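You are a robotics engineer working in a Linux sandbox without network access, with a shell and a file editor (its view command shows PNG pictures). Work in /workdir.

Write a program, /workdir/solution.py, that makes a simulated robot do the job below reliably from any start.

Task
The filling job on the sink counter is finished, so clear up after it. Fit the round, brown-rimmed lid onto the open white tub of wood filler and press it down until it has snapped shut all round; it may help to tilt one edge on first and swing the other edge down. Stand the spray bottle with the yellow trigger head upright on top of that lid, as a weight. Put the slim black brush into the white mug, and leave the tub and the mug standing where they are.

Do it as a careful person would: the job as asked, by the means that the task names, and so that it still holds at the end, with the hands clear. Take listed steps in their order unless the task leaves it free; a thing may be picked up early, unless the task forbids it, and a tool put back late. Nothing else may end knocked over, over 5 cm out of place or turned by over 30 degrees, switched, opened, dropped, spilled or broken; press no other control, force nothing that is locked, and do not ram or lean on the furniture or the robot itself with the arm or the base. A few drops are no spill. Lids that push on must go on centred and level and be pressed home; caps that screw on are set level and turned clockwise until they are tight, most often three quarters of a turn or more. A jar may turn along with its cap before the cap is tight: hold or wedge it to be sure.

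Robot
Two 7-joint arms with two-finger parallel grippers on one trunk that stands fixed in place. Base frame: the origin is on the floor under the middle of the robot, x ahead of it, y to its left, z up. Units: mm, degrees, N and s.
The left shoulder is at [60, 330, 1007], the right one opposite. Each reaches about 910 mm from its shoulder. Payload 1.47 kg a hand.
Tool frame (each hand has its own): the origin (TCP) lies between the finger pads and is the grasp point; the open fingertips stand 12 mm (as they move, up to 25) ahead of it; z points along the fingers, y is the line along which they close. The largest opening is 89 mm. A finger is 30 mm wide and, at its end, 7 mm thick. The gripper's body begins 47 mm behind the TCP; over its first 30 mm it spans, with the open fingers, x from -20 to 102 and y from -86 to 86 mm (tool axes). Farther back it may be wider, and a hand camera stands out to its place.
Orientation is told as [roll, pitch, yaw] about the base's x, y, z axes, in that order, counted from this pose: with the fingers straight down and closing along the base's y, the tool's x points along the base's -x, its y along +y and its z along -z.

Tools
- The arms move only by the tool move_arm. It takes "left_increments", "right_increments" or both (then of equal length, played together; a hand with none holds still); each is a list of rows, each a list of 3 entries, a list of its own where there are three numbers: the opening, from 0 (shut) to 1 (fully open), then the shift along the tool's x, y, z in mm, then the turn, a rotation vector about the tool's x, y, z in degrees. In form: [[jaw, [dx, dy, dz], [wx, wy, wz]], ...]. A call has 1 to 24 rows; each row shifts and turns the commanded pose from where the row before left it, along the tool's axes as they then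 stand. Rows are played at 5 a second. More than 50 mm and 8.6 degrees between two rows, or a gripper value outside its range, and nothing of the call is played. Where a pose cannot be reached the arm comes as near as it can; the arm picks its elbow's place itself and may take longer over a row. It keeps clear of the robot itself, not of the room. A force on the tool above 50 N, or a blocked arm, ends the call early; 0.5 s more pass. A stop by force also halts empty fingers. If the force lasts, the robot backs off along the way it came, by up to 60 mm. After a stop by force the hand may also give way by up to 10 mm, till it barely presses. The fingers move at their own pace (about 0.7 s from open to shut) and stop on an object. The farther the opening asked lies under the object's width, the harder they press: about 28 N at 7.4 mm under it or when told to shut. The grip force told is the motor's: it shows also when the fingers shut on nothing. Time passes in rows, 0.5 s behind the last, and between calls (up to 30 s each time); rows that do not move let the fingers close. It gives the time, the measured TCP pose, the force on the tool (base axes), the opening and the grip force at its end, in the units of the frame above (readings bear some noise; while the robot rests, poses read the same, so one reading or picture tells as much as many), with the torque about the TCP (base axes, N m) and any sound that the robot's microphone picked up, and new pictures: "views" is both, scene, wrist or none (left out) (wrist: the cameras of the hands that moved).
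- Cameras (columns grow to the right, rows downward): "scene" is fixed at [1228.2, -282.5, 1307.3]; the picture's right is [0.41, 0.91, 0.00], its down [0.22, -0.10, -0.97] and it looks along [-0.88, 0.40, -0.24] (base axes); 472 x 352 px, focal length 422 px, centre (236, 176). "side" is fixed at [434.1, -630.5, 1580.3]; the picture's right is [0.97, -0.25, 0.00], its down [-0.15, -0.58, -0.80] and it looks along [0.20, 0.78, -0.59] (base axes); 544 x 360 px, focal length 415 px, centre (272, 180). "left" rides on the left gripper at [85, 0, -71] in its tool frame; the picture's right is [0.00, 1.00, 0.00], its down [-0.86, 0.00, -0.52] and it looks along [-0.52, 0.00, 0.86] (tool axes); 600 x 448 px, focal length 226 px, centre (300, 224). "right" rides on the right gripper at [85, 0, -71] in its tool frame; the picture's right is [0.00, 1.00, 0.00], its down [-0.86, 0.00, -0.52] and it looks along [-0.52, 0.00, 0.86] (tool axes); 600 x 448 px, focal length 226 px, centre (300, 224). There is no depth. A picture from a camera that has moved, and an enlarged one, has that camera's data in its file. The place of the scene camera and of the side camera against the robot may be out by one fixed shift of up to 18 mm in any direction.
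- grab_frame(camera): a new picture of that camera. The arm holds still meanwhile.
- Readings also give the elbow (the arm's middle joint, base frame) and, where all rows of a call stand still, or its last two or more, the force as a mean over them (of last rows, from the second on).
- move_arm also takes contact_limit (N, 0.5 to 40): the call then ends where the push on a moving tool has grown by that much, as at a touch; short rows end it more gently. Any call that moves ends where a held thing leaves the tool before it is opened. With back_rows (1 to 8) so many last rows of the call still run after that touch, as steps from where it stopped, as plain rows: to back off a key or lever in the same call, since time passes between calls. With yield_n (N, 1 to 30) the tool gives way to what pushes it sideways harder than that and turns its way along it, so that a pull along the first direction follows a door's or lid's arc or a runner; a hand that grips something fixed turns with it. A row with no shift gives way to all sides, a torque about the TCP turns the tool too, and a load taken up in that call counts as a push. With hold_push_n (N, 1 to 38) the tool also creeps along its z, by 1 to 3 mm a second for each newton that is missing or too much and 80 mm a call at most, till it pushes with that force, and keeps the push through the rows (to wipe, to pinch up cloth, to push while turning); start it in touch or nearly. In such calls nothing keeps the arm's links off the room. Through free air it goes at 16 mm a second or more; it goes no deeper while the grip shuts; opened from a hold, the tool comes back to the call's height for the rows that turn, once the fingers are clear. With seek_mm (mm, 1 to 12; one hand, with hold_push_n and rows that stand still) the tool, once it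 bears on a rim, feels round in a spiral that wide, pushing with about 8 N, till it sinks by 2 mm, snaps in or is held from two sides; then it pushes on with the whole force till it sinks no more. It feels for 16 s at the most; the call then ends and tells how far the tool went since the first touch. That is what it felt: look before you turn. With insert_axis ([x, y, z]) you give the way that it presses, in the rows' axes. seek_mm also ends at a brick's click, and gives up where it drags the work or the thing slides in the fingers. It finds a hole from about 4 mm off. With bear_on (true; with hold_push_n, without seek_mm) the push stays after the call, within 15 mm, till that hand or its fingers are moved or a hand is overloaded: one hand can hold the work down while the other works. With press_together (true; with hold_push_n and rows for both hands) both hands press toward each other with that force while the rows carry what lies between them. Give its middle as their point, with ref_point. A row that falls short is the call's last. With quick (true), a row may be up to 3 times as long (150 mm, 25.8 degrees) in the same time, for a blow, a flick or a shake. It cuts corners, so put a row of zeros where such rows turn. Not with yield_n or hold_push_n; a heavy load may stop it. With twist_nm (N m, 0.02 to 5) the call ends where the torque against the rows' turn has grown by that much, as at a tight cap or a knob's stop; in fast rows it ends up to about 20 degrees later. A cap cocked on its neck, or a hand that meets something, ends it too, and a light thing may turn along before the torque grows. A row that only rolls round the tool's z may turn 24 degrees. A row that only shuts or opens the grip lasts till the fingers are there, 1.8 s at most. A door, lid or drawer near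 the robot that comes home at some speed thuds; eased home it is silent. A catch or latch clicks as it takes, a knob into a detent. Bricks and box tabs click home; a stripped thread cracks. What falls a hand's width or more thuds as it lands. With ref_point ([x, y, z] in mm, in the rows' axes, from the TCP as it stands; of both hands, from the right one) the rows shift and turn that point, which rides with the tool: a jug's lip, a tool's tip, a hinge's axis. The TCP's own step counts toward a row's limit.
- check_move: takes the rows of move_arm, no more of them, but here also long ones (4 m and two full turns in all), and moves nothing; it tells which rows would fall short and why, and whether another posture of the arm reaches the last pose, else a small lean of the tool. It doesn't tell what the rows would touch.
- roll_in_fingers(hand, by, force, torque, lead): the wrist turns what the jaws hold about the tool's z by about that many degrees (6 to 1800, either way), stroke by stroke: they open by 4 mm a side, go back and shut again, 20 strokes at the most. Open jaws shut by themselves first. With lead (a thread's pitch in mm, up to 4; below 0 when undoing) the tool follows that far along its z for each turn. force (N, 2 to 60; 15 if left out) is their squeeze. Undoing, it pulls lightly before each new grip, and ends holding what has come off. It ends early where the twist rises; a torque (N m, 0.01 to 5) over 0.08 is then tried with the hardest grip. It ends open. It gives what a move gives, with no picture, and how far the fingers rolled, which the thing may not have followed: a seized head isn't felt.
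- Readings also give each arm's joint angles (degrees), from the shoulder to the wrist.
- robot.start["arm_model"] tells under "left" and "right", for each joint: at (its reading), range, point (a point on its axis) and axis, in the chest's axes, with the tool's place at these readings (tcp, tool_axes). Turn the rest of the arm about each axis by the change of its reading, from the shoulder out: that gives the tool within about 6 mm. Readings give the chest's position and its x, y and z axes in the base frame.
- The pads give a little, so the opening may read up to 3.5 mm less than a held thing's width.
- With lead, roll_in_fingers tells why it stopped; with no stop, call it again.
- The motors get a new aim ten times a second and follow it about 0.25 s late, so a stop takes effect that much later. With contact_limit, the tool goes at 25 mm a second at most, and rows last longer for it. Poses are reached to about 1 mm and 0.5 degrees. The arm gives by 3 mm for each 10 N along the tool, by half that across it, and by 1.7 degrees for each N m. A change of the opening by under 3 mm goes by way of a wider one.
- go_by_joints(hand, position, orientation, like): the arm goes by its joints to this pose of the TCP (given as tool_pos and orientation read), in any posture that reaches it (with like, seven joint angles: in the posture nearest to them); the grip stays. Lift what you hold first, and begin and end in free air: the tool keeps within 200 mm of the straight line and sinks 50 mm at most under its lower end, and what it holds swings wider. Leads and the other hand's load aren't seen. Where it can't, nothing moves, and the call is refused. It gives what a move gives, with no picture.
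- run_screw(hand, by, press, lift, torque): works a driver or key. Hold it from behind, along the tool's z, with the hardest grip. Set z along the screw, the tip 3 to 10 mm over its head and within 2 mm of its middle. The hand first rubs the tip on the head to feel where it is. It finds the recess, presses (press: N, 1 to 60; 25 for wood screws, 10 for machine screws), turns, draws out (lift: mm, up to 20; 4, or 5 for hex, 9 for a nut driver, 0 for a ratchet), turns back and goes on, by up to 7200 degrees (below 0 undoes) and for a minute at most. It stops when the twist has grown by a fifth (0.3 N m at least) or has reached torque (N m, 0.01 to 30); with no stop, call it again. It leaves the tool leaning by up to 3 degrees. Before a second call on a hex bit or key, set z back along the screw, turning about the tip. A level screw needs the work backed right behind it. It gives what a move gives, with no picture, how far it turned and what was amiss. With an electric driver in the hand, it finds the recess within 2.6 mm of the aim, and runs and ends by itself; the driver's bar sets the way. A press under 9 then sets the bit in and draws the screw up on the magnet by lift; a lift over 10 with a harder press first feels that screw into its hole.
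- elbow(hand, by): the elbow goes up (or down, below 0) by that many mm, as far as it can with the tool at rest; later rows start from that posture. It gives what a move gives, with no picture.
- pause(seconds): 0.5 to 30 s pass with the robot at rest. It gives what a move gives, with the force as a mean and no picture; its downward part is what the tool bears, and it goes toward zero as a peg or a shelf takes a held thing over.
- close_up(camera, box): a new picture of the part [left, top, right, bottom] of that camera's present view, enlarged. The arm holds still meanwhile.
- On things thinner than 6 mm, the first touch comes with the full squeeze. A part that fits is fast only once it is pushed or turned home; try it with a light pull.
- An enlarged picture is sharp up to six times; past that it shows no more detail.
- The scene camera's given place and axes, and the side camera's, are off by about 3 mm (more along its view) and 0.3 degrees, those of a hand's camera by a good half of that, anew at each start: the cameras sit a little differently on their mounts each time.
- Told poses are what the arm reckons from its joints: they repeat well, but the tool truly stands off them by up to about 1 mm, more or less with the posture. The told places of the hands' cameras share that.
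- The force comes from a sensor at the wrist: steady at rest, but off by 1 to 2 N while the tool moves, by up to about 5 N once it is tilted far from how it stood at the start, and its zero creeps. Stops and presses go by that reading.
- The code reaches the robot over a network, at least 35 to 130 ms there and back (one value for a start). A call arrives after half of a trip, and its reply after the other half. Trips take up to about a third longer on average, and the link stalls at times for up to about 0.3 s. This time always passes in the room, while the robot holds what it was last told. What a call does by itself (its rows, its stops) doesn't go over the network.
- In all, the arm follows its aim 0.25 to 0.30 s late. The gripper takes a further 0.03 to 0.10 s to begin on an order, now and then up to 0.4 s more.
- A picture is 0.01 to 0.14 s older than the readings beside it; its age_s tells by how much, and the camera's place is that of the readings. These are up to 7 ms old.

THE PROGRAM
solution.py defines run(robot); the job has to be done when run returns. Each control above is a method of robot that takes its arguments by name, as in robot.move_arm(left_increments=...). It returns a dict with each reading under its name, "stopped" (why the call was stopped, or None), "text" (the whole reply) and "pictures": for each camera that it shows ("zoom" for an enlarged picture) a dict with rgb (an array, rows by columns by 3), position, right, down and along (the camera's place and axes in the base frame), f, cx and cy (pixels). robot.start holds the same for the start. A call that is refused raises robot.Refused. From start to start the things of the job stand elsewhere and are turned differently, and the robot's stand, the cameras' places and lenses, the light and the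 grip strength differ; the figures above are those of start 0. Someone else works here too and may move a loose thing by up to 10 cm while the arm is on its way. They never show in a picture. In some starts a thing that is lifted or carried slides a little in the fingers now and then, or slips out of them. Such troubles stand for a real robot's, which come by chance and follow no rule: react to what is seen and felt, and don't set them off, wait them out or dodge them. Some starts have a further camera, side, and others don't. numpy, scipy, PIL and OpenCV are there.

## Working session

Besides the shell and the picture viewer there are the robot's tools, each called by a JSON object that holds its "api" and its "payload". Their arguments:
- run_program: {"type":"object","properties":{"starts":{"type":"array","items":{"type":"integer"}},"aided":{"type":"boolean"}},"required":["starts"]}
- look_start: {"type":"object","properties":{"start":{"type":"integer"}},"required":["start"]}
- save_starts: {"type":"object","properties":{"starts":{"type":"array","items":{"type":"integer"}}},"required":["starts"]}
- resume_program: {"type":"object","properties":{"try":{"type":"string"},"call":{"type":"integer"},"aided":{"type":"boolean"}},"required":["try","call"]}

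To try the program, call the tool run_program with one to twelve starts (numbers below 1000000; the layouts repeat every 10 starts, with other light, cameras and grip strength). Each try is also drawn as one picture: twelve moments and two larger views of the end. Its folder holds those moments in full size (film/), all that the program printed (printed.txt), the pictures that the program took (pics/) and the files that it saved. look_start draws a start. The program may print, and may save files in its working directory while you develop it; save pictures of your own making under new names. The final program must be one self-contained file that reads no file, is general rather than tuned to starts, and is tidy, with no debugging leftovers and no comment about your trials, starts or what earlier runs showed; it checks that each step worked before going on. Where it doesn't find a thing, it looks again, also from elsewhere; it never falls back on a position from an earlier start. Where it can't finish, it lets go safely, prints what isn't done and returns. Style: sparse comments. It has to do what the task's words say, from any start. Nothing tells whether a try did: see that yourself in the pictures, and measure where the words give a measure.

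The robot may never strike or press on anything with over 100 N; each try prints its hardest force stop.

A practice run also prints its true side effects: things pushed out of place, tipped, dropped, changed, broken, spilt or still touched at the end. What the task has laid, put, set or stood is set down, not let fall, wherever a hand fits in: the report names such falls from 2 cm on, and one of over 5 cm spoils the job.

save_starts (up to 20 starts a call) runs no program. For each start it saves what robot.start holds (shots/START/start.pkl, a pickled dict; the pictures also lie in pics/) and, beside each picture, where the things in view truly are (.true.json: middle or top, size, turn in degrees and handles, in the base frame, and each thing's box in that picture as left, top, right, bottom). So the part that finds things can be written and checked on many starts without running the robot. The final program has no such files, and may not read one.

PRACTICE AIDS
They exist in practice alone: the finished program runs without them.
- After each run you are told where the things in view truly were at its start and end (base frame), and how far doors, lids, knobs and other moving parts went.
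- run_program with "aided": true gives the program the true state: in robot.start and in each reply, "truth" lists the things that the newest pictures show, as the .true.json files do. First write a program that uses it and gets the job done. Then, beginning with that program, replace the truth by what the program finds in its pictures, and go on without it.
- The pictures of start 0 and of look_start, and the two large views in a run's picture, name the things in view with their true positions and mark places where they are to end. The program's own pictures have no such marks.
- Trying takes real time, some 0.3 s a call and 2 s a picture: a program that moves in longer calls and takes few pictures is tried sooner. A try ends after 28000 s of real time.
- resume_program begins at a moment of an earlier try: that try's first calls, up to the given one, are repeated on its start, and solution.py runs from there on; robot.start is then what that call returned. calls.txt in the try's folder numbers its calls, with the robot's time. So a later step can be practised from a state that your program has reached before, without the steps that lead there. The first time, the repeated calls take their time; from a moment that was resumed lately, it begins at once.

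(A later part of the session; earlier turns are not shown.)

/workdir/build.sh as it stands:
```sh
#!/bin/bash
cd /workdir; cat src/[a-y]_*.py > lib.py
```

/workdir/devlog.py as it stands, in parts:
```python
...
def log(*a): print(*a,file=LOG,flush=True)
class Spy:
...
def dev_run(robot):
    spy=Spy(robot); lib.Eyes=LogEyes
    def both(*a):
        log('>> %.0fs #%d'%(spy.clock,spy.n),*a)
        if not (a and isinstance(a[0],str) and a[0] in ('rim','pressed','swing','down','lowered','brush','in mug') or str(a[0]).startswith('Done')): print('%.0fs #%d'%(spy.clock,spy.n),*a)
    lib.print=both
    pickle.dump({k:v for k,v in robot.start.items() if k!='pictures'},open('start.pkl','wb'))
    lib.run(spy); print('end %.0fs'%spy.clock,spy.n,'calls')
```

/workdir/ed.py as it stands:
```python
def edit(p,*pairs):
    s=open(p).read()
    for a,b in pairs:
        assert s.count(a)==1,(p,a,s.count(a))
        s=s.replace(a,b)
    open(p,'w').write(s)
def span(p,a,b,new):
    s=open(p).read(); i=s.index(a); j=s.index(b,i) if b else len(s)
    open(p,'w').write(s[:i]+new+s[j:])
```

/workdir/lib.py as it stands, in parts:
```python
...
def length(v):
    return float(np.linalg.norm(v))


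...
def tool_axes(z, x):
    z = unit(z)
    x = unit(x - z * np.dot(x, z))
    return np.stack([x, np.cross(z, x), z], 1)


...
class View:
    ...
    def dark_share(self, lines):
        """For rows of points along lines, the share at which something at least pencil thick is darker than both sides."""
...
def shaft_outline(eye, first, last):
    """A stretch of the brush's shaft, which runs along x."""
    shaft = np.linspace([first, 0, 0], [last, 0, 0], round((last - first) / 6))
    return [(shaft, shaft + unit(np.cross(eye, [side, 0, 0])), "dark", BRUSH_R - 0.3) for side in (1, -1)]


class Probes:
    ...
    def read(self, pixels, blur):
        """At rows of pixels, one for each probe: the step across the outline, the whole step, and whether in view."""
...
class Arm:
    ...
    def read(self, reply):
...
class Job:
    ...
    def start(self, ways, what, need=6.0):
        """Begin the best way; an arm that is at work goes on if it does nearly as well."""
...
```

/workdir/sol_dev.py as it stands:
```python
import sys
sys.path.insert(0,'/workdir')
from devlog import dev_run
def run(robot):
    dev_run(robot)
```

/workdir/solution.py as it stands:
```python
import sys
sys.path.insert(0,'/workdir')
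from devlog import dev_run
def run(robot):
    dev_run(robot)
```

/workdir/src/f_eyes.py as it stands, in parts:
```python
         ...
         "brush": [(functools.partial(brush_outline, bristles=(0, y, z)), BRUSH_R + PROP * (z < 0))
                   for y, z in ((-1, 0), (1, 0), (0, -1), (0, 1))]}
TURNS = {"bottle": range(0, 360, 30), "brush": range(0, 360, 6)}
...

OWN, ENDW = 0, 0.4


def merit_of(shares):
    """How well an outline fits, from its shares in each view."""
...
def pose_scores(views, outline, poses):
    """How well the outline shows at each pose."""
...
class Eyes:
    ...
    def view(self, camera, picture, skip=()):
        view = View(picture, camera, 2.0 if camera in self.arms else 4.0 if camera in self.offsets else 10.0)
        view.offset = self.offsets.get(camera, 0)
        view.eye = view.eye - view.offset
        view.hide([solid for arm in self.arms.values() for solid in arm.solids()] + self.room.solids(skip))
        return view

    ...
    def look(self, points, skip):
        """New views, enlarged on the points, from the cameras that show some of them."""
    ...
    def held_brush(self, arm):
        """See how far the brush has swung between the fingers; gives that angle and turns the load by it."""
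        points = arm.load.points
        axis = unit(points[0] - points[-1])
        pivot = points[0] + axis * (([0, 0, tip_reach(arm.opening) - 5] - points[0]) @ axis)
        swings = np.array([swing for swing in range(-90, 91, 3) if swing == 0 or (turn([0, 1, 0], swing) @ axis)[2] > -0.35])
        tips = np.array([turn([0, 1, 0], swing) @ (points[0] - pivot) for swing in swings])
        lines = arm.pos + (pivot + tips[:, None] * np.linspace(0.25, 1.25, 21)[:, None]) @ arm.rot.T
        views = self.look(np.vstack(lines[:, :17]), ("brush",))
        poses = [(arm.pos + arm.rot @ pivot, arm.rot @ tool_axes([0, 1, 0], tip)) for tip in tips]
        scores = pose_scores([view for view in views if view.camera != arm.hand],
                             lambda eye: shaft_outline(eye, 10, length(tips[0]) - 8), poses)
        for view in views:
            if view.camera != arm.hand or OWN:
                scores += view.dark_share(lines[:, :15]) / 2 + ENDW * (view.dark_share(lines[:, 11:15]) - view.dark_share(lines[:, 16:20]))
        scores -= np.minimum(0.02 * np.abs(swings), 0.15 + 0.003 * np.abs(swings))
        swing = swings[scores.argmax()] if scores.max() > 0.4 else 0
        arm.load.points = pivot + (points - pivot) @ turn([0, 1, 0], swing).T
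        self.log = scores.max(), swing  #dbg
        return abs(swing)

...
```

```bash
cd /workdir && python - <<'E'
from ed import *
span('src/f_eyes.py','        lines = arm.pos + (pivot + tips','        swing = swings[scores','''        lines = arm.pos + (pivot + tips[:, None] * np.linspace(0.25, 1.2, 20)[:, None]) @ arm.rot.T
        shaft, end, beyond = lines[:, :15], lines[:, 11:15], lines[:, 16:]
        views = [view for view in self.look(np.vstack(shaft), ("brush",)) if view.camera != arm.hand]
        poses = [(arm.pos + arm.rot @ pivot, arm.rot @ tool_axes([0, 1, 0], tip)) for tip in tips]
        scores = pose_scores(views, lambda eye: shaft_outline(eye, 10, length(tips[0]) - 8), poses)
        scores += sum(0.5 * view.dark_share(shaft) + 0.4 * (view.dark_share(end) - view.dark_share(beyond)) for view in views)
        scores -= np.minimum(0.02 * np.abs(swings), 0.15 + 0.003 * np.abs(swings))
''')
edit('src/f_eyes.py',('OWN, ENDW = 0, 0.4\n\n\n',''),('self.look(np.vstack(shaft), ("brush",))','self.look(np.vstack(lines[:, ::3]), ("brush",))'),('scores.max() > 0.4 else 0','scores.max() > 0.45 else 0'))
# brush rests: no 'up' rest, and the rest on the bristles must stand out
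edit('src/f_eyes.py',('for y, z in ((-1, 0), (1, 0), (0, -1), (0, 1))]}','for y, z in ((-1, 0), (1, 0), (0, -1))]}'))
E
./build.sh; export OMP_NUM_THREADS=1; (python t_brush.py '051_start*' > o1.txt & python t_brush.py '0[34][56]_start*' > o2.txt; wait); cat o1.txt o2.txt
```

```text
051_start101/look_057 4 90  (2.11, (0, 0, -1), 1, array([ 4., -1.,  8.]))
051_start101/look_057 3 90  (1.39, (0, 0, -1), 1, array([ 4., -1.,  8.]))
051_start101/look_058 4 90  (1.36, (0, 0, -1), 1, array([ 4., -3.,  8.]))
051_start101/look_058 3 90  (1.36, (0, 0, -1), 1, array([ 4., -3.,  8.]))
051_start101/look_059 4 90  (1.51, (0, 0, -1), 1, array([ 4., -2.,  8.]))
051_start101/look_059 3 90  (1.51, (0, 0, -1), 1, array([ 4., -2.,  8.]))
051_start101/look_060 4 90  (1.3, (0, 0, -1), 1, array([ 5., -1.,  8.]))
051_start101/look_060 3 90  (1.3, (0, 0, -1), 1, array([ 5., -1.,  8.]))
051_start101/look_065 4 90  (2.04, (0, 0, -1), 1, array([ 4., -1.,  8.]))
051_start101/look_065 3 90  (1.37, (0, 0, -1), 1, array([ 4., -1.,  8.]))
051_start101/look_066 4 90  (2.19, (0, 0, -1), 1, array([ 4., -1.,  8.]))
051_start101/look_066 3 90  (1.54, (0, 0, -1), 1, array([ 4., -1.,  8.]))
051_start101/look_067 4 90  (2.11, (0, 0, -1), 1, array([ 4., -1.,  8.]))
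051_start101/look_067 3 90  (1.4, (0, 0, -1), 1, array([ 4., -1.,  8.]))
051_start101/look_068 4 90  (1.33, (0, 0, -1), 1, array([ 4., -2.,  8.]))
051_start101/look_068 3 90  (1.33, (0, 0, -1), 1, array([ 4., -2.,  8.]))
051_start101/look_073 4 90  (2.11, (0, 0, -1), 1, array([ 4., -1.,  8.]))
051_start101/look_073 3 90  (1.42, (0, 0, -1), 1, array([ 3., -1.,  8.]))
051_start101/look_074 4 90  (1.31, (0, 0, -1), 1, array([ 4., -3.,  8.]))
051_start101/look_074 3 90  (1.31, (0, 0, -1), 1, array([ 4., -3.,  8.]))
051_start101/look_079 4 90  (2.1, (0, 0, -1), 1, array([ 3., -1.,  8.]))
051_start101/look_079 3 90  (1.37, (0, 0, -1), 1, array([ 3., -1.,  8.]))
051_start101/look_080 4 90  (1.33, (0, 0, -1), 1, array([ 4., -2.,  8.]))
051_start101/look_080 3 90  (1.33, (0, 0, -1), 1, array([ 4., -2.,  8.]))
051_start101/look_081 4 90  (1.58, (0, 0, -1), 1, array([ 5., -3.,  8.]))
051_start101/look_081 3 90  (1.58, (0, 0, -1), 1, array([ 5., -3.,  8.]))
051_start101/look_082 4 90  (1.48, (0, 0, -1), 1, array([ 4., -2.,  8.]))
051_start101/look_082 3 90  (1.48, (0, 0, -1), 1, array([ 4., -2.,  8.]))
051_start101/look_087 4 90  (2.08, (0, 0, -1), 1, array([ 3., -1.,  8.]))
051_start101/look_087 3 90  (1.4, (0, 0, -1), 1, array([ 3., -1.,  8.]))
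051_start101/look_088 4 90  (1.43, (0, 0, -1), 1, array([ 4., -3.,  8.]))
051_start101/look_088 3 90  (1.43, (0, 0, -1), 1, array([ 4., -3.,  8.]))
051_start101/look_089 4 90  (1.5, (0, 0, -1), 1, array([ 5., -3.,  8.]))
051_start101/look_089 3 90  (1.5, (0, 0, -1), 1, array([ 5., -3.,  8.]))
051_start101/look_090 4 90  (1.31, (0, 0, -1), 1, array([ 5., -2.,  8.]))
051_start101/look_090 3 90  (1.31, (0, 0, -1), 1, array([ 5., -2.,  8.]))
051_start101/look_095 4 90  (2.05, (0, 0, -1), 1, array([ 4., -1.,  8.]))
051_start101/look_095 3 90  (1.36, (0, 0, -1), 1, array([ 4., -1.,  8.]))
051_start101/look_096 4 90  (2.17, (0, 0, -1), 1, array([ 4., -1.,  8.]))
051_start101/look_096 3 90  (1.53, (0, 0, -1), 1, array([ 4., -1.,  8.]))
051_start101/look_097 4 90  (2.15, (0, 0, -1), 1, array([ 4., -1.,  8.]))
051_start101/look_097 3 90  (1.47, (0, 0, -1), 1, array([ 4., -1.,  8.]))
051_start101/look_098 4 90  (1.99, (0, 0, -1), 1, array([ 5., -2.,  8.]))
051_start101/look_098 3 90  (1.23, (0, 0, -1), 1, array([ 5., -1.,  8.]))
051_start101/look_099 4 90  (1.8, (0, 0, -1), 1, array([ 5., -2.,  8.]))
051_start101/look_099 3 90  (1.23, (0, 0, -1), 1, array([ 5., -1.,  8.]))
051_start101/look_100 4 90  (1.57, (0, 0, -1), 1, array([ 5., -2.,  8.]))
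051_start101/look_100 3 90  (1.13, (0, 0, -1), 1, array([ 5., -1.,  8.]))
051_start101/look_101 4 90  (1.59, (0, 0, -1), 1, array([ 5., -2.,  8.]))
051_start101/look_101 3 90  (1.09, (0, 0, -1), 1, array([ 5., -1.,  8.]))
051_start101/look_102 4 90  (1.47, (0, 0, -1), 0, array([ 5., -2.,  8.]))
051_start101/look_102 3 90  (1.0, (0, 0, -1), 1, array([ 5., -2.,  8.]))
051_start105/look_124 4 1 WRONG (1.09, (0, 0, -1), 0, array([-0., -1.,  8.]))
051_start105/look_124 3 1 WRONG (0.84, (0, 0, -1), 0, array([-0., -1.,  8.]))
188 2 [0.8 1.  1.4 2.1]
035_start10/look_042 4 1 WRONG (0.74, (0, 0, -1), 0, array([-1.,  2.,  7.]))
035_start10/look_042 3 1 WRONG (0.65, (0, 0, -1), 0, array([ 6., 12.,  7.]))
035_start2/look_039 4 2 WRONG None
035_start2/look_039 3 2 WRONG None
035_start2/look_041 4 2 WRONG None
035_start2/look_041 3 2 WRONG None
035_start2/look_043 4 2 WRONG None
035_start2/look_043 3 2 WRONG None
035_start2/look_045 4 2 WRONG None
035_start2/look_045 3 2 WRONG None
035_start2/look_047 4 2 WRONG None
035_start2/look_047 3 2 WRONG None
035_start2/look_049 4 2 WRONG None
035_start2/look_049 3 2 WRONG None
035_start2/look_051 4 2 WRONG None
035_start2/look_051 3 2 WRONG None
045_start57/look_008 4 1 WRONG (1.82, (0, -1, 0), 1, array([ 7., -1., -2.]))
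234 17 [0.  0.8 1.3 1.9]
```

```bash
cd /workdir && python - <<'E'
from ed import *
edit('devlog.py',("    spy=Spy(robot); lib.Eyes=LogEyes\n","""    spy=Spy(robot); lib.Eyes=LogEyes
    share=float(open('/workdir/noside.txt').read())
    if int(robot.start['pictures']['scene']['rgb'].sum())%100<share*100:
        spy.start={**robot.start,'pictures':{k:v for k,v in robot.start['pictures'].items() if k!='side'}}; print('NO SIDE'); log('>> NO SIDE')
"""))
E
echo 0 > noside.txt; cp sol_dev.py solution.py; ./build.sh; python -c "import lib"; grep -n "brush" runs/035_start2/log.txt | head -3 | cut -c1-200; grep counter runs/035_start2/log.txt
```

```text
10:  47s #33 L4 brush 380 [559.9  42.9 950.4] moved 110 merit 2.73 sc97/100 ri100/100 le97/100 si97/100 err [-0.1  1.1  0.4] yaw 1 19.0s
11:  47s #37 L5 brush 16 [559.5  43.1 950.4] moved 0 merit 1.97 sc73/100 ri85/100 le81/100 si76/100 err [-0.5  1.2  0.4] yaw 1 0.4s
49:  275s #252 L32 brush 16 [560.3  42.3 949.9] moved 1 merit 1.77 sc75/100 ri81/100 le81/100 si51/73 err [ 0.3  0.5 -0.1] yaw 1 0.4s
counter [ 401.4 -354.3  945.7] -45.5
counter [ 401.8 -354.6  945.2] -45.5
```

{"api": "run_program", "payload": {"starts": [68], "aided": true}}

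```text
start 68: the program ran to its end; ended at 372 s after 334 calls; force stops 0; side effects: none; picture: runs/052_start68/film.png
truly, at the start (base frame, mm): wood filler tub middle [628.0, -175.0, 990.0], turned -45.0 degrees; spray bottle of green cleaner middle [590.0, 138.0, 1064.0], turned -45.0 degrees; lid middle [508.0, -281.0, 950.0], turned -45.0 degrees; black detail brush middle [563.0, -109.0, 949.0], turned 43.0 degrees; enamel mug middle [695.0, -45.0, 985.0], turned -45.0 degrees; spray trigger middle [570.0, 158.0, 1196.0], turned to -0.0 degrees (shut 0.0, open 18.0); spray head middle [585.0, 143.0, 1100.0], turned -45.0 degrees
truly, at the end (base frame, mm): wood filler tub middle [628.0, -175.0, 990.0], turned -45.0 degrees; spray bottle of green cleaner middle [631.0, -174.0, 1157.0], turned -52.0 degrees; lid middle [628.0, -175.0, 1033.0], turned -46.0 degrees; black detail brush middle [663.0, -18.0, 1016.0], turned -12.0 degrees; enamel mug middle [696.0, -44.0, 985.0], turned -45.0 degrees; spray trigger middle [614.0, -151.0, 1289.0], turned to -0.0 degrees (shut 0.0, open 18.0); spray head middle [627.0, -168.0, 1193.0], turned -52.0 degrees
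truly, parts that move: spray trigger turns from 0 (shut) to 18 (open) degrees: -0 at the start, -0 to -0 on the way, -0 at the end; swing spout turns from -35 (shut) to 70 (open) degrees: 0 at the start, 0 to 0 on the way, 0 at the end; hot tap turns from 0 (shut) to 85 (open) degrees: 0 at the start, 0 to 0 on the way, 0 at the end; cold tap turns from 0 (shut) to 85 (open) degrees: 0 at the start, 0 to 0 on the way, 0 at the end
end 369s 334 calls
```

```bash
cd /workdir && cut -c1-190 runs/052_start68/log.txt | tail -52
```

```text
  79s #63 L10 lid 16 [ 510.6 -281.8  945. ] moved 0 merit 1.73 sc56/57 ri65/77 le77/83 si57/61 err [ 2.6 -0.8 -0.3] 0.1s
counter [ 378.2 -379.9  944.5] -45.5
  87s #70 L11 lid 16 [ 421.5 -263.8  944.5] moved 4 merit 2.28 sc91/93 ri74/83 le97/100 si69/73 err [ 2.5 -0.8 -0.8] 0.1s
  91s #76 L12 lid 16 [ 421.4 -264.   944.5] moved 0 merit 1.94 sc79/81 ri69/77 le79/83 si57/63 err [ 2.4 -1.  -0.8] 0.1s
  95s #83 L13 lid 16 [ 418.1 -264.1  944.5] moved 1 merit 2.23 sc89/95 ri76/83 le97/100 si63/71 err [ 3.1 -1.1 -0.8] 0.1s
  112s #94 L14 lid 16 [ 416.5 -262.7  944.5] moved 2 merit 2.65 sc97/100 ri100/100 le92/100 si95/100 err [ 1.5  0.3 -0.8] 0.1s
  115s #99 L15 lid 16 [ 416.  -262.4  944.5] moved 3 merit 2.26 sc82/87 ri83/85 le80/100 si87/87 err [ 1.   0.6 -0.8] 0.1s
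  125s #107 L16 held_lid True [   0.2    0.9   59.7    2.3  629.3 -175.2] sc55/71,88/100 ri58/75,49/58 le46/58,66/66 si84/85,78/100 rel err [-0.7 -0.1  0.2] true rel [  1.   1. 206.] tilt 2
  128s #112 L17 held_lid True [  -0.4    0.5   59.8    2.4  629.2 -175.3] sc53/73,88/100 ri61/75,49/56 le52/58,78/92 si75/87,66/100 rel err [-0.8  0.6 -0.4] true rel [  2.   0. 142.] tilt 2
  138s #120 L18 held_lid True [  -1.3    0.6   60.7    2.4  629.  -175.2] sc8/75,59/96 ri55/71,26/48 le50/58,66/81 si89/89,25/95 rel err [ 0.3  0.4 -0.7] true rel [  2.  -1. 101.] tilt 12
  163s #137 L19 lid 16 [ 629.8 -175.1 1027. ] moved 1 merit 1.64 sc59/74 ri65/96 le90/100 si51/75 err [ 1.8 -0.1 -2.3] 0.1s
>> 185s #149 rim [92.2 92.6 92.4 92.1]
    heard 151  snap
>> 222s #174 pressed [90.9 90.7 91.  91.2 91. ] snap
  227s #181 L20 lid 16 [ 630.9 -174.8 1027. ] moved 1 merit 2.06 sc61/74 ri83/100 le94/100 si76/96 err [ 2.9  0.2 -1.3] 0.2s
  227s #185 L21 bottle 16 [594.1 139.4 944.5] moved 1 merit 1.63 sc76/100 ri44/72 le58/100 si95/100 err [ 4.1  1.4 -0.5] 0.2s
  227s #189 L22 mug 16 [688.2 -33.4 944.5] moved 0 merit 2.20 sc62/73 ri89/100 le93/100 si86/100 err [ 3.8  1.  -0.5] 0.1s
  250s #199 L23 bottle 16 [591.8 138.1 944.5] moved 3 merit 1.84 sc76/97 ri69/100 le61/100 si95/100 err [ 1.8  0.1 -0.5] 0.3s
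  254s #205 L24 bottle 16 [591.1 138.  944.5] moved 1 merit 1.81 sc60/76 ri79/100 le70/100 si84/100 err [ 1.1  0.  -0.5] 0.2s
  256s #210 L25 bottle 16 [590.6 138.  944.5] moved 1 merit 1.77 sc57/69 ri69/97 le62/100 si97/100 err [ 0.6 -0.  -0.5] 0.2s
  259s #215 L26 bottle 16 [590.9 138.4 944.5] moved 1 merit 1.63 sc52/63 ri58/83 le61/100 si95/100 err [ 0.9  0.4 -0.5] 0.2s
>> 267s #220 swing [3.1 2.2 0. ] True 50.0
>> 269s #222 swing [-2.3  1.8  0. ] True 50.0
>> 272s #224 swing [1.2 1.9 0. ] True 50.0
>> 275s #226 swing [5.1 5.9 0. ] True 50.0
>> 278s #228 swing [3.4 5.6 0. ] True 50.0
>> 280s #230 swing [ 7.4 11.7  0. ] True 48.0
>> 283s #232 swing [1.4 5.7 0. ] True 48.0
  283s #235 L27 lid 16 [ 630.9 -173.7 1027. ] moved 1 merit 1.37 sc59/74 le94/100 si63/96 err [ 2.9  1.3 -1.3] 0.1s
>> 293s #239 lowered 11.29986681184755 [ 0.2  0.5 -0.7] 48.0
  294s #244 L28 lid 16 [ 631.5 -173.9 1027. ] moved 1 merit 0.90 sc41/62 ri0/1 le72/100 si46/74 err [ 3.5  1.1 -1.3] 0.3s
>> 294s #244 down [0.5 0.2 3.3]
  311s #256 L29 lid 16 [ 630.6 -174.5 1027. ] moved 0 merit 1.23 sc41/49 ri59/75 le56/62 si38/59 err [ 2.6  0.5 -1.3] 0.2s
  311s #260 L30 bottle 16 [ 633.5 -173.5 1036.5] moved 3 merit 1.99 sc63/100 ri70/100 le85/100 si100/100 err [ 2.5  0.5 -1.5] 0.2s
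  311s #264 L31 mug 16 [687.8 -32.9 944.5] moved 1 merit 1.75 sc18/26 ri81/94 le94/100 si73/88 err [ 3.4  1.5 -0.5] 0.1s
  311s #268 L32 brush 16 [ 560.8 -105.5  949.2] moved 0 merit 1.97 sc83/97 ri94/100 le81/100 si36/36 err [ 5.   0.9 -0.8] yaw 0 0.3s
  324s #276 L33 brush 16 [ 560.3 -106.4  949.2] moved 1 merit 1.73 sc45/65 ri97/100 le84/100 si36/36 err [ 4.5  0.  -0.8] yaw 1 0.4s
  327s #281 L34 brush 16 [ 559.8 -106.4  949.2] moved 0 merit 1.43 sc29/40 ri95/100 le79/95 si13/13 err [ 4.   0.1 -0.8] yaw 1 1.0s
  334s #288 L35 brush 16 [ 559.9 -106.6  949.2] moved 0 merit 1.19 sc22/29 ri93/100 le56/75 si11/11 err [ 4.1 -0.1 -0.8] yaw 1 0.9s
>> 334s #288 brush (1, 136, 45, 0, 1) right [0.4 0.2 0.9]
  347s #297 L36 held_brush 2.00 0 [0.9 4.8 0.9]
  347s #301 L37 mug 16 [687.2 -35.2 944.5] moved 2 merit 1.49 sc21/24 ri50/72 le93/100 si68/85 err [ 2.9 -0.8 -0.5] 0.2s
>> 357s #304 in mug True [-1.9 -1.1  0.3] 9.2
  357s #308 L38 mug 16 [688.  -35.1 944.5] moved 1 merit 1.19 sc16/18 ri68/100 le40/42 si66/80 err [ 2.6 -1.7 -0.5] 0.2s
  357s #311 L39 held_brush 0.05 0 [1.  5.6 1.1]
  369s #322 L40 mug 16 [689.5 -33.3 944.5] moved 3 merit 1.52 sc4/22 ri77/93 le89/100 si69/84 err [ 4.1  0.1 -0.5] 0.1s
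  369s #326 L41 brush_in_mug True 1.00
  369s #330 L42 lid 16 [ 631.5 -175.  1027. ] moved 1 merit 1.30 sc41/49 ri59/75 le58/63 si46/62 err [ 3.5 -0.  -1.3] 0.1s
  369s #334 L43 bottle 16 [ 634.7 -174.4 1036.5] moved 2 merit 2.00 sc62/100 ri72/100 le85/100 si100/100 err [ 3.7 -0.4 -1.5] 0.2s
>> 369s #334 Done: shutting the tub.
>> 369s #334 Done: standing the bottle on the lid.
>> 369s #334 Done: putting the brush into the mug.
```

View /workdir/runs/052_start68/film.png

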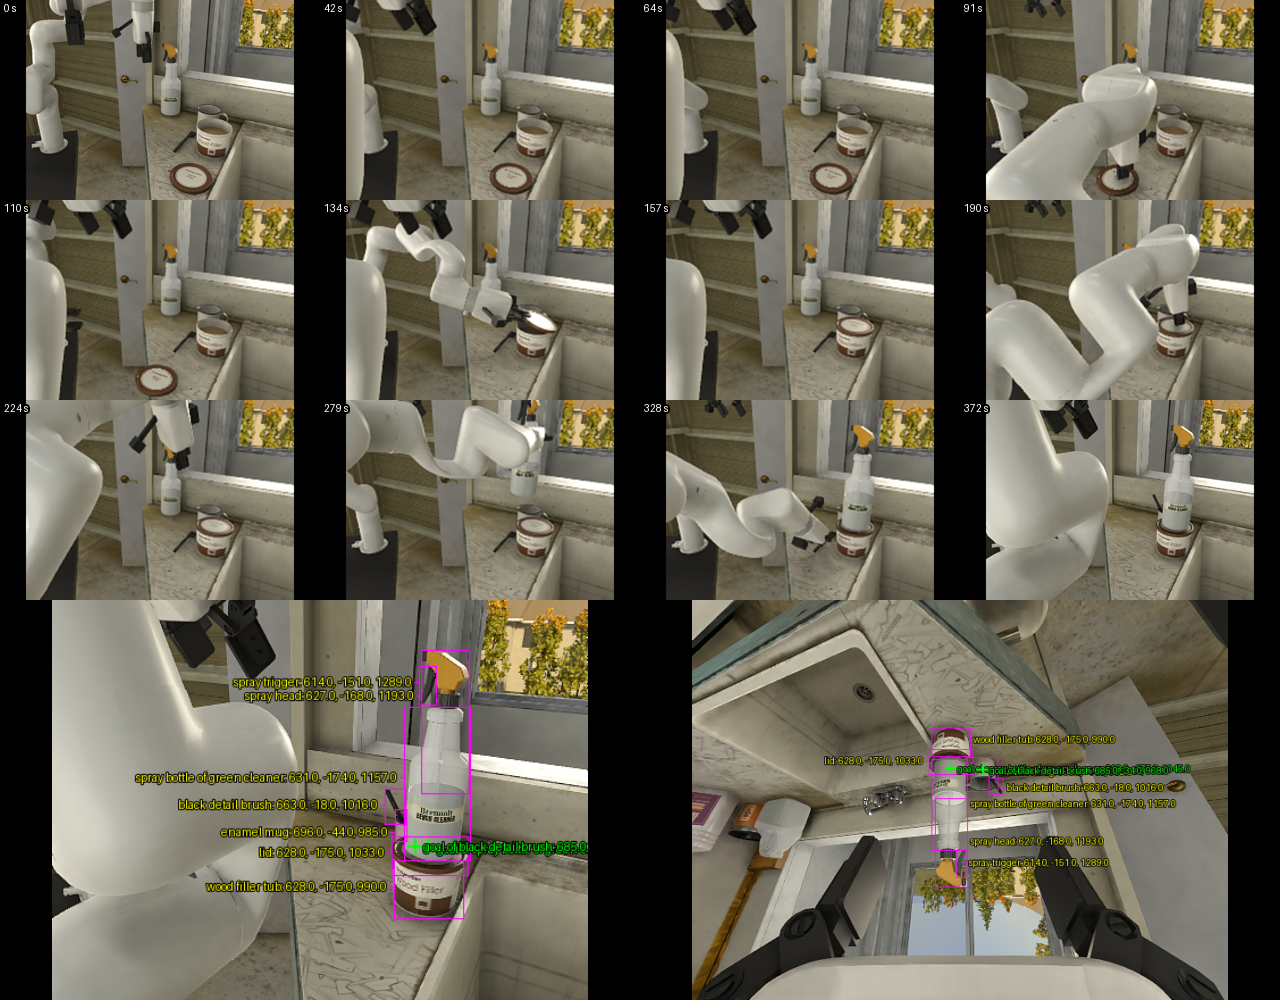

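```bash
cd /workdir && echo 0.5 > noside.txt
```

```text
(no output)
```

{"api": "run_program", "payload": {"starts": [69,70,71,72,73,74,75,76,77,101,56,105], "aided": true}}

```text
start 69: the program ran to its end; ended at 400 s after 382 calls; force stops 0; side effects: none; picture: runs/053_start69/film.png
truly, at the start (base frame, mm): wood filler tub middle [625.0, -143.0, 990.0], turned 166.0 degrees; spray bottle of green cleaner middle [578.0, 181.0, 1064.0], turned -45.0 degrees; lid middle [496.0, -240.0, 950.0], turned -45.0 degrees; black detail brush middle [570.0, 19.0, 949.0], turned 65.0 degrees; enamel mug middle [728.0, 4.0, 985.0], turned 118.0 degrees; spray trigger middle [557.0, 201.0, 1196.0], turned to -0.0 degrees (shut 0.0, open 18.0); spray head middle [572.0, 186.0, 1100.0], turned -45.0 degrees
truly, at the end (base frame, mm): wood filler tub middle [624.0, -142.0, 990.0], turned 166.0 degrees; spray bottle of green cleaner middle [623.0, -141.0, 1157.0], turned -41.0 degrees; lid middle [624.0, -142.0, 1033.0], turned -45.0 degrees; black detail brush middle [755.0, -12.0, 1002.0], turned 11.0 degrees; enamel mug middle [727.0, 4.0, 985.0], turned 118.0 degrees; spray trigger middle [601.0, -122.0, 1289.0], turned to -0.0 degrees (shut 0.0, open 18.0); spray head middle [617.0, -136.0, 1193.0], turned -41.0 degrees
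truly, parts that move: spray trigger turns from 0 (shut) to 18 (open) degrees: -0 at the start, -0 to -0 on the way, -0 at the end; swing spout turns from -35 (shut) to 70 (open) degrees: 0 at the start, 0 to 0 on the way, 0 at the end; hot tap turns from 0 (shut) to 85 (open) degrees: 0 at the start, 0 to 0 on the way, 0 at the end; cold tap turns from 0 (shut) to 85 (open) degrees: 0 at the start, 0 to 0 on the way, 0 at the end
312s #284 the brush was moved
end 397s 382 calls

start 70: the program ran to its end; ended at 412 s after 374 calls; force stops 0; side effects: none; picture: runs/053_start70/film.png
truly, at the start (base frame, mm): wood filler tub middle [685.0, -110.0, 990.0], turned 163.0 degrees; spray bottle of green cleaner middle [663.0, 207.0, 1064.0], turned -45.0 degrees; lid middle [581.0, -213.0, 950.0], turned -45.0 degrees; black detail brush middle [638.0, 60.0, 949.0], turned -123.0 degrees; enamel mug middle [768.0, 24.0, 985.0], turned -45.0 degrees; spray trigger middle [642.0, 228.0, 1196.0], turned to -0.0 degrees (shut 0.0, open 18.0); spray head middle [657.0, 213.0, 1100.0], turned -45.0 degrees
truly, at the end (base frame, mm): wood filler tub middle [683.0, -107.0, 990.0], turned 163.0 degrees; spray bottle of green cleaner middle [685.0, -106.0, 1157.0], turned -52.0 degrees; lid middle [683.0, -107.0, 1033.0], turned -41.0 degrees; black detail brush middle [773.0, 23.0, 1001.0], turned -42.0 degrees; enamel mug middle [768.0, 24.0, 985.0], turned -45.0 degrees; spray trigger middle [667.0, -83.0, 1289.0], turned to -0.0 degrees (shut 0.0, open 18.0); spray head middle [680.0, -100.0, 1193.0], turned -52.0 degrees
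truly, parts that move: spray trigger turns from 0 (shut) to 18 (open) degrees: -0 at the start, -0 to -0 on the way, -0 at the end; swing spout turns from -35 (shut) to 70 (open) degrees: 0 at the start, 0 to 0 on the way, 0 at the end; hot tap turns from 0 (shut) to 85 (open) degrees: 0 at the start, 0 to 0 on the way, 0 at the end; cold tap turns from 0 (shut) to 85 (open) degrees: 0 at the start, 0 to 0 on the way, 0 at the end
end 411s 374 calls

start 71: the program ran to its end; ended at 427 s after 411 calls; force stops 0; side effects: none; picture: runs/053_start71/film.png
truly, at the start (base frame, mm): wood filler tub middle [685.0, -175.0, 990.0], turned -144.0 degrees; spray bottle of green cleaner middle [617.0, 182.0, 1064.0], turned -45.0 degrees; lid middle [535.0, -238.0, 950.0], turned -45.0 degrees; black detail brush middle [571.0, -26.0, 949.0], turned 65.0 degrees; enamel mug middle [723.0, -1.0, 985.0], turned -45.0 degrees; spray trigger middle [597.0, 202.0, 1196.0], turned to -0.0 degrees (shut 0.0, open 18.0); spray head middle [612.0, 187.0, 1100.0], turned -45.0 degrees
truly, at the end (base frame, mm): wood filler tub middle [678.0, -169.0, 990.0], turned -143.0 degrees; spray bottle of green cleaner middle [678.0, -169.0, 1157.0], turned -50.0 degrees; lid middle [678.0, -169.0, 1033.0], turned -45.0 degrees; black detail brush middle [728.0, 0.0, 1005.0], turned 121.0 degrees; enamel mug middle [722.0, -1.0, 985.0], turned -45.0 degrees; spray trigger middle [660.0, -147.0, 1289.0], turned to -0.0 degrees (shut 0.0, open 18.0); spray head middle [674.0, -163.0, 1193.0], turned -50.0 degrees
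truly, parts that move: spray trigger turns from 0 (shut) to 18 (open) degrees: -0 at the start, -0 to -0 on the way, -0 at the end; swing spout turns from -35 (shut) to 70 (open) degrees: 0 at the start, 0 to 0 on the way, 0 at the end; hot tap turns from 0 (shut) to 85 (open) degrees: 0 at the start, 0 to 0 on the way, 0 at the end; cold tap turns from 0 (shut) to 85 (open) degrees: 0 at the start, 0 to 0 on the way, 0 at the end
365s #323 the brush did not come between the fingers
end 425s 411 calls

start 72: the program ran to its end; ended at 447 s after 406 calls; force stops 0; side effects: none; picture: runs/053_start72/film.png
truly, at the start (base frame, mm): wood filler tub middle [664.0, -128.0, 990.0], turned 20.0 degrees; spray bottle of green cleaner middle [611.0, 188.0, 1064.0], turned -45.0 degrees; lid middle [529.0, -232.0, 950.0], turned -45.0 degrees; black detail brush middle [567.0, 45.0, 949.0], turned 87.0 degrees; enamel mug middle [716.0, 5.0, 985.0], turned -45.0 degrees; spray trigger middle [590.0, 209.0, 1196.0], turned to -0.0 degrees (shut 0.0, open 18.0); spray head middle [606.0, 194.0, 1100.0], turned -45.0 degrees
truly, at the end (base frame, mm): wood filler tub middle [664.0, -126.0, 990.0], turned 20.0 degrees; spray bottle of green cleaner middle [667.0, -128.0, 1157.0], turned -54.0 degrees; lid middle [664.0, -126.0, 1033.0], turned -47.0 degrees; black detail brush middle [716.0, 8.0, 1008.0], turned -52.0 degrees; enamel mug middle [716.0, 5.0, 985.0], turned -45.0 degrees; spray trigger middle [650.0, -105.0, 1289.0], turned to -0.0 degrees (shut 0.0, open 18.0); spray head middle [662.0, -122.0, 1193.0], turned -54.0 degrees
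truly, parts that move: spray trigger turns from 0 (shut) to 18 (open) degrees: -0 at the start, -0 to -0 on the way, -0 at the end; swing spout turns from -35 (shut) to 70 (open) degrees: 0 at the start, 0 to 0 on the way, 0 at the end; hot tap turns from 0 (shut) to 85 (open) degrees: 0 at the start, 0 to 0 on the way, 0 at the end; cold tap turns from 0 (shut) to 85 (open) degrees: 0 at the start, 0 to 0 on the way, 0 at the end
NO SIDE
253s #201 the bottle has slid in the fingers
386s #330 the brush did not come between the fingers
end 446s 406 calls

start 73: the program ran to its end; ended at 697 s after 818 calls; force stops 0; side effects: enamel mug tipped; enamel mug was pushed out of place; picture: runs/053_start73/film.png
truly, at the start (base frame, mm): wood filler tub middle [624.0, -172.0, 990.0], turned 120.0 degrees; spray bottle of green cleaner middle [572.0, 175.0, 1064.0], turned -45.0 degrees; lid middle [490.0, -245.0, 950.0], turned -45.0 degrees; black detail brush middle [549.0, 35.0, 949.0], turned -92.0 degrees; enamel mug middle [740.0, -36.0, 985.0], turned 87.0 degrees; spray trigger middle [552.0, 195.0, 1196.0], turned to -0.0 degrees (shut 0.0, open 18.0); spray head middle [567.0, 180.0, 1100.0], turned -45.0 degrees
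truly, at the end (base frame, mm): wood filler tub middle [621.0, -171.0, 990.0], turned 120.0 degrees; spray bottle of green cleaner middle [620.0, -170.0, 1157.0], turned -52.0 degrees; lid middle [621.0, -171.0, 1033.0], turned -46.0 degrees; black detail brush middle [559.0, 47.0, 949.0], turned -96.0 degrees; enamel mug middle [664.0, -22.0, 980.0], turned 77.0 degrees; spray trigger middle [602.0, -147.0, 1289.0], turned to -0.0 degrees (shut 0.0, open 18.0); spray head middle [615.0, -164.0, 1193.0], turned -52.0 degrees
truly, parts that move: spray trigger turns from 0 (shut) to 18 (open) degrees: -0 at the start, -0 to -0 on the way, -0 at the end; swing spout turns from -35 (shut) to 70 (open) degrees: 0 at the start, 0 to 0 on the way, 0 at the end; hot tap turns from 0 (shut) to 85 (open) degrees: 0 at the start, 0 to 0 on the way, 0 at the end; cold tap turns from 0 (shut) to 85 (open) degrees: 0 at the start, 0 to 0 on the way, 0 at the end
326s #280 the brush slipped out of the fingers
439s #415 no free way to the mug
588s #584 the brush did not go into the mug
653s #690 the mug is nowhere to be seen
692s #785 the mug is nowhere to be seen
692s #817 Not done: putting the brush into the mug.
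end 692s 817 calls

start 74: the program ran to its end; ended at 360 s after 290 calls; force stops 0; side effects: none; picture: runs/053_start74/film.png
truly, at the start (base frame, mm): wood filler tub middle [420.0, -569.0, 990.0], turned -90.0 degrees; spray bottle of green cleaner middle [615.0, -320.0, 1064.0], turned -90.0 degrees; lid middle [260.0, -559.0, 950.0], turned -90.0 degrees; black detail brush middle [438.0, -374.0, 949.0], turned 101.0 degrees; enamel mug middle [560.0, -524.0, 985.0], turned -90.0 degrees; spray trigger middle [615.0, -291.0, 1196.0], turned to -0.0 degrees (shut 0.0, open 18.0); spray head middle [615.0, -313.0, 1100.0], turned -90.0 degrees
truly, at the end (base frame, mm): wood filler tub middle [420.0, -569.0, 990.0], turned -90.0 degrees; spray bottle of green cleaner middle [420.0, -569.0, 1158.0], turned -85.0 degrees; lid middle [420.0, -568.0, 1034.0], turned -91.0 degrees; black detail brush middle [570.0, -526.0, 1002.0], turned -43.0 degrees; enamel mug middle [559.0, -524.0, 985.0], turned -90.0 degrees; spray trigger middle [417.0, -540.0, 1290.0], turned to -0.0 degrees (shut 0.0, open 18.0); spray head middle [419.0, -561.0, 1195.0], turned -85.0 degrees
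truly, parts that move: spray trigger turns from 0 (shut) to 18 (open) degrees: -0 at the start, -0 to -0 on the way, -0 at the end; swing spout turns from -35 (shut) to 70 (open) degrees: 0 at the start, 0 to 0 on the way, 0 at the end; hot tap turns from 0 (shut) to 85 (open) degrees: 0 at the start, 0 to 0 on the way, 0 at the end; cold tap turns from 0 (shut) to 85 (open) degrees: 0 at the start, 0 to 0 on the way, 0 at the end
NO SIDE
end 358s 290 calls

start 75: the program ran to its end; ended at 388 s after 313 calls; force stops 0; side effects: none; picture: runs/053_start75/film.png
truly, at the start (base frame, mm): wood filler tub middle [662.0, -139.0, 990.0], turned -45.0 degrees; spray bottle of green cleaner middle [624.0, 175.0, 1064.0], turned -45.0 degrees; lid middle [542.0, -245.0, 950.0], turned -45.0 degrees; black detail brush middle [548.0, 50.0, 949.0], turned -175.0 degrees; enamel mug middle [768.0, -23.0, 985.0], turned 89.0 degrees; spray trigger middle [604.0, 195.0, 1196.0], turned to -0.0 degrees (shut 0.0, open 18.0); spray head middle [619.0, 180.0, 1100.0], turned -45.0 degrees
truly, at the end (base frame, mm): wood filler tub middle [661.0, -138.0, 990.0], turned -45.0 degrees; spray bottle of green cleaner middle [660.0, -137.0, 1157.0], turned -54.0 degrees; lid middle [661.0, -138.0, 1033.0], turned -45.0 degrees; black detail brush middle [795.0, -47.0, 1012.0], turned 149.0 degrees; enamel mug middle [768.0, -23.0, 985.0], turned 89.0 degrees; spray trigger middle [643.0, -114.0, 1289.0], turned to -0.0 degrees (shut 0.0, open 18.0); spray head middle [655.0, -131.0, 1193.0], turned -54.0 degrees
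truly, parts that move: spray trigger turns from 0 (shut) to 18 (open) degrees: -0 at the start, -0 to -0 on the way, -0 at the end; swing spout turns from -35 (shut) to 70 (open) degrees: 0 at the start, 0 to 0 on the way, 0 at the end; hot tap turns from 0 (shut) to 85 (open) degrees: 0 at the start, 0 to 0 on the way, 0 at the end; cold tap turns from 0 (shut) to 85 (open) degrees: 0 at the start, 0 to 0 on the way, 0 at the end
NO SIDE
end 386s 313 calls

start 76: the program ran to its end; ended at 371 s after 344 calls; force stops 0; side effects: none; picture: runs/053_start76/film.png
truly, at the start (base frame, mm): wood filler tub middle [654.0, -139.0, 990.0], turned -31.0 degrees; spray bottle of green cleaner middle [630.0, 169.0, 1064.0], turned -45.0 degrees; lid middle [546.0, -249.0, 950.0], turned -45.0 degrees; black detail brush middle [584.0, -13.0, 949.0], turned 62.0 degrees; enamel mug middle [771.0, -32.0, 985.0], turned 100.0 degrees; spray trigger middle [610.0, 189.0, 1196.0], turned to -0.0 degrees (shut 0.0, open 18.0); spray head middle [625.0, 174.0, 1100.0], turned -45.0 degrees
truly, at the end (base frame, mm): wood filler tub middle [653.0, -139.0, 990.0], turned -30.0 degrees; spray bottle of green cleaner middle [652.0, -138.0, 1157.0], turned -53.0 degrees; lid middle [653.0, -138.0, 1033.0], turned -47.0 degrees; black detail brush middle [792.0, -49.0, 1004.0], turned 148.0 degrees; enamel mug middle [771.0, -32.0, 985.0], turned 100.0 degrees; spray trigger middle [635.0, -115.0, 1289.0], turned to -0.0 degrees (shut 0.0, open 18.0); spray head middle [648.0, -132.0, 1193.0], turned -53.0 degrees
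truly, parts that move: spray trigger turns from 0 (shut) to 18 (open) degrees: -0 at the start, -0 to -0 on the way, -0 at the end; swing spout turns from -35 (shut) to 70 (open) degrees: 0 at the start, 0 to 0 on the way, 0 at the end; hot tap turns from 0 (shut) to 85 (open) degrees: 0 at the start, 0 to 0 on the way, 0 at the end; cold tap turns from 0 (shut) to 85 (open) degrees: 0 at the start, 0 to 0 on the way, 0 at the end
end 370s 344 calls

start 77: the program ran to its end; ended at 388 s after 329 calls; force stops 0; side effects: none; picture: runs/053_start77/film.png
truly, at the start (base frame, mm): wood filler tub middle [714.0, -143.0, 990.0], turned 45.0 degrees; spray bottle of green cleaner middle [695.0, 175.0, 1064.0], turned -45.0 degrees; lid middle [613.0, -245.0, 950.0], turned -45.0 degrees; black detail brush middle [658.0, -60.0, 949.0], turned 51.0 degrees; enamel mug middle [774.0, 27.0, 985.0], turned -42.0 degrees; spray trigger middle [675.0, 195.0, 1196.0], turned to -0.0 degrees (shut 0.0, open 18.0); spray head middle [690.0, 180.0, 1100.0], turned -45.0 degrees
truly, at the end (base frame, mm): wood filler tub middle [714.0, -143.0, 990.0], turned 45.0 degrees; spray bottle of green cleaner middle [714.0, -141.0, 1157.0], turned -43.0 degrees; lid middle [714.0, -143.0, 1033.0], turned -44.0 degrees; black detail brush middle [734.0, 34.0, 1013.0], turned 26.0 degrees; enamel mug middle [776.0, 28.0, 985.0], turned -43.0 degrees; spray trigger middle [692.0, -121.0, 1289.0], turned to -0.0 degrees (shut 0.0, open 18.0); spray head middle [708.0, -136.0, 1193.0], turned -43.0 degrees
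truly, parts that move: spray trigger turns from 0 (shut) to 18 (open) degrees: -0 at the start, -0 to -0 on the way, -0 at the end; swing spout turns from -35 (shut) to 70 (open) degrees: 0 at the start, 0 to 0 on the way, 0 at the end; hot tap turns from 0 (shut) to 85 (open) degrees: 0 at the start, 0 to 0 on the way, 0 at the end; cold tap turns from 0 (shut) to 85 (open) degrees: 0 at the start, 0 to 0 on the way, 0 at the end
end 384s 328 calls

start 101: the program ran to its end; ended at 371 s after 327 calls; force stops 0; side effects: none; picture: runs/053_start101/film.png
truly, at the start (base frame, mm): wood filler tub middle [685.0, -175.0, 990.0], turned -144.0 degrees; spray bottle of green cleaner middle [617.0, 182.0, 1064.0], turned -45.0 degrees; lid middle [535.0, -238.0, 950.0], turned -45.0 degrees; black detail brush middle [571.0, -26.0, 949.0], turned 65.0 degrees; enamel mug middle [723.0, -1.0, 985.0], turned -45.0 degrees; spray trigger middle [597.0, 202.0, 1196.0], turned to -0.0 degrees (shut 0.0, open 18.0); spray head middle [612.0, 187.0, 1100.0], turned -45.0 degrees
truly, at the end (base frame, mm): wood filler tub middle [684.0, -174.0, 990.0], turned -144.0 degrees; spray bottle of green cleaner middle [682.0, -170.0, 1157.0], turned -49.0 degrees; lid middle [684.0, -174.0, 1033.0], turned -45.0 degrees; black detail brush middle [715.0, -6.0, 1004.0], turned 83.0 degrees; enamel mug middle [723.0, -1.0, 985.0], turned -45.0 degrees; spray trigger middle [663.0, -148.0, 1289.0], turned to -0.0 degrees (shut 0.0, open 18.0); spray head middle [677.0, -164.0, 1193.0], turned -49.0 degrees
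truly, parts that move: spray trigger turns from 0 (shut) to 18 (open) degrees: -0 at the start, -0 to -0 on the way, -0 at the end; swing spout turns from -35 (shut) to 70 (open) degrees: 0 at the start, 0 to 0 on the way, 0 at the end; hot tap turns from 0 (shut) to 85 (open) degrees: 0 at the start, 0 to 0 on the way, 0 at the end; cold tap turns from 0 (shut) to 85 (open) degrees: 0 at the start, 0 to 0 on the way, 0 at the end
end 369s 327 calls

start 56: the program ran to its end; ended at 428 s after 401 calls; force stops 0; side effects: none; picture: runs/053_start56/film.png
truly, at the start (base frame, mm): wood filler tub middle [654.0, -139.0, 990.0], turned -31.0 degrees; spray bottle of green cleaner middle [630.0, 169.0, 1064.0], turned -45.0 degrees; lid middle [546.0, -249.0, 950.0], turned -45.0 degrees; black detail brush middle [584.0, -13.0, 949.0], turned 62.0 degrees; enamel mug middle [771.0, -32.0, 985.0], turned 100.0 degrees; spray trigger middle [610.0, 190.0, 1196.0], turned to -0.0 degrees (shut 0.0, open 18.0); spray head middle [625.0, 175.0, 1100.0], turned -45.0 degrees
truly, at the end (base frame, mm): wood filler tub middle [651.0, -137.0, 990.0], turned -31.0 degrees; spray bottle of green cleaner middle [653.0, -138.0, 1157.0], turned -45.0 degrees; lid middle [651.0, -137.0, 1033.0], turned -47.0 degrees; black detail brush middle [748.0, -30.0, 1013.0], turned -4.0 degrees; enamel mug middle [773.0, -32.0, 985.0], turned 100.0 degrees; spray trigger middle [633.0, -118.0, 1289.0], turned to -0.0 degrees (shut 0.0, open 18.0); spray head middle [648.0, -133.0, 1193.0], turned -45.0 degrees
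truly, parts that move: spray trigger turns from 0 (shut) to 18 (open) degrees: -0 at the start, -0 to -0 on the way, -0 at the end; swing spout turns from -35 (shut) to 70 (open) degrees: 0 at the start, 0 to 0 on the way, 0 at the end; hot tap turns from 0 (shut) to 85 (open) degrees: 0 at the start, 0 to 0 on the way, 0 at the end; cold tap turns from 0 (shut) to 85 (open) degrees: 0 at the start, 0 to 0 on the way, 0 at the end
347s #307 the brush slipped out of the fingers
end 426s 401 calls

start 105: the program ran to its end; ended at 376 s after 349 calls; force stops 0; side effects: none; picture: runs/053_start105/film.png
truly, at the start (base frame, mm): wood filler tub middle [662.0, -138.0, 990.0], turned -45.0 degrees; spray bottle of green cleaner middle [624.0, 175.0, 1064.0], turned -45.0 degrees; lid middle [542.0, -244.0, 950.0], turned -45.0 degrees; black detail brush middle [548.0, 50.0, 949.0], turned -175.0 degrees; enamel mug middle [768.0, -23.0, 985.0], turned 89.0 degrees; spray trigger middle [604.0, 195.0, 1196.0], turned to -0.0 degrees (shut 0.0, open 18.0); spray head middle [619.0, 180.0, 1100.0], turned -45.0 degrees
truly, at the end (base frame, mm): wood filler tub middle [663.0, -138.0, 990.0], turned -45.0 degrees; spray bottle of green cleaner middle [664.0, -138.0, 1157.0], turned -54.0 degrees; lid middle [663.0, -138.0, 1033.0], turned -48.0 degrees; black detail brush middle [795.0, -45.0, 1012.0], turned 152.0 degrees; enamel mug middle [768.0, -23.0, 985.0], turned 89.0 degrees; spray trigger middle [647.0, -114.0, 1289.0], turned to -0.0 degrees (shut 0.0, open 18.0); spray head middle [660.0, -131.0, 1193.0], turned -54.0 degrees
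truly, parts that move: spray trigger turns from 0 (shut) to 18 (open) degrees: -0 at the start, -0 to -0 on the way, -0 at the end; swing spout turns from -35 (shut) to 70 (open) degrees: 0 at the start, 0 to 0 on the way, 0 at the end; hot tap turns from 0 (shut) to 85 (open) degrees: 0 at the start, 0 to 0 on the way, 0 at the end; cold tap turns from 0 (shut) to 85 (open) degrees: 0 at the start, 0 to 0 on the way, 0 at the end
end 374s 349 calls
```

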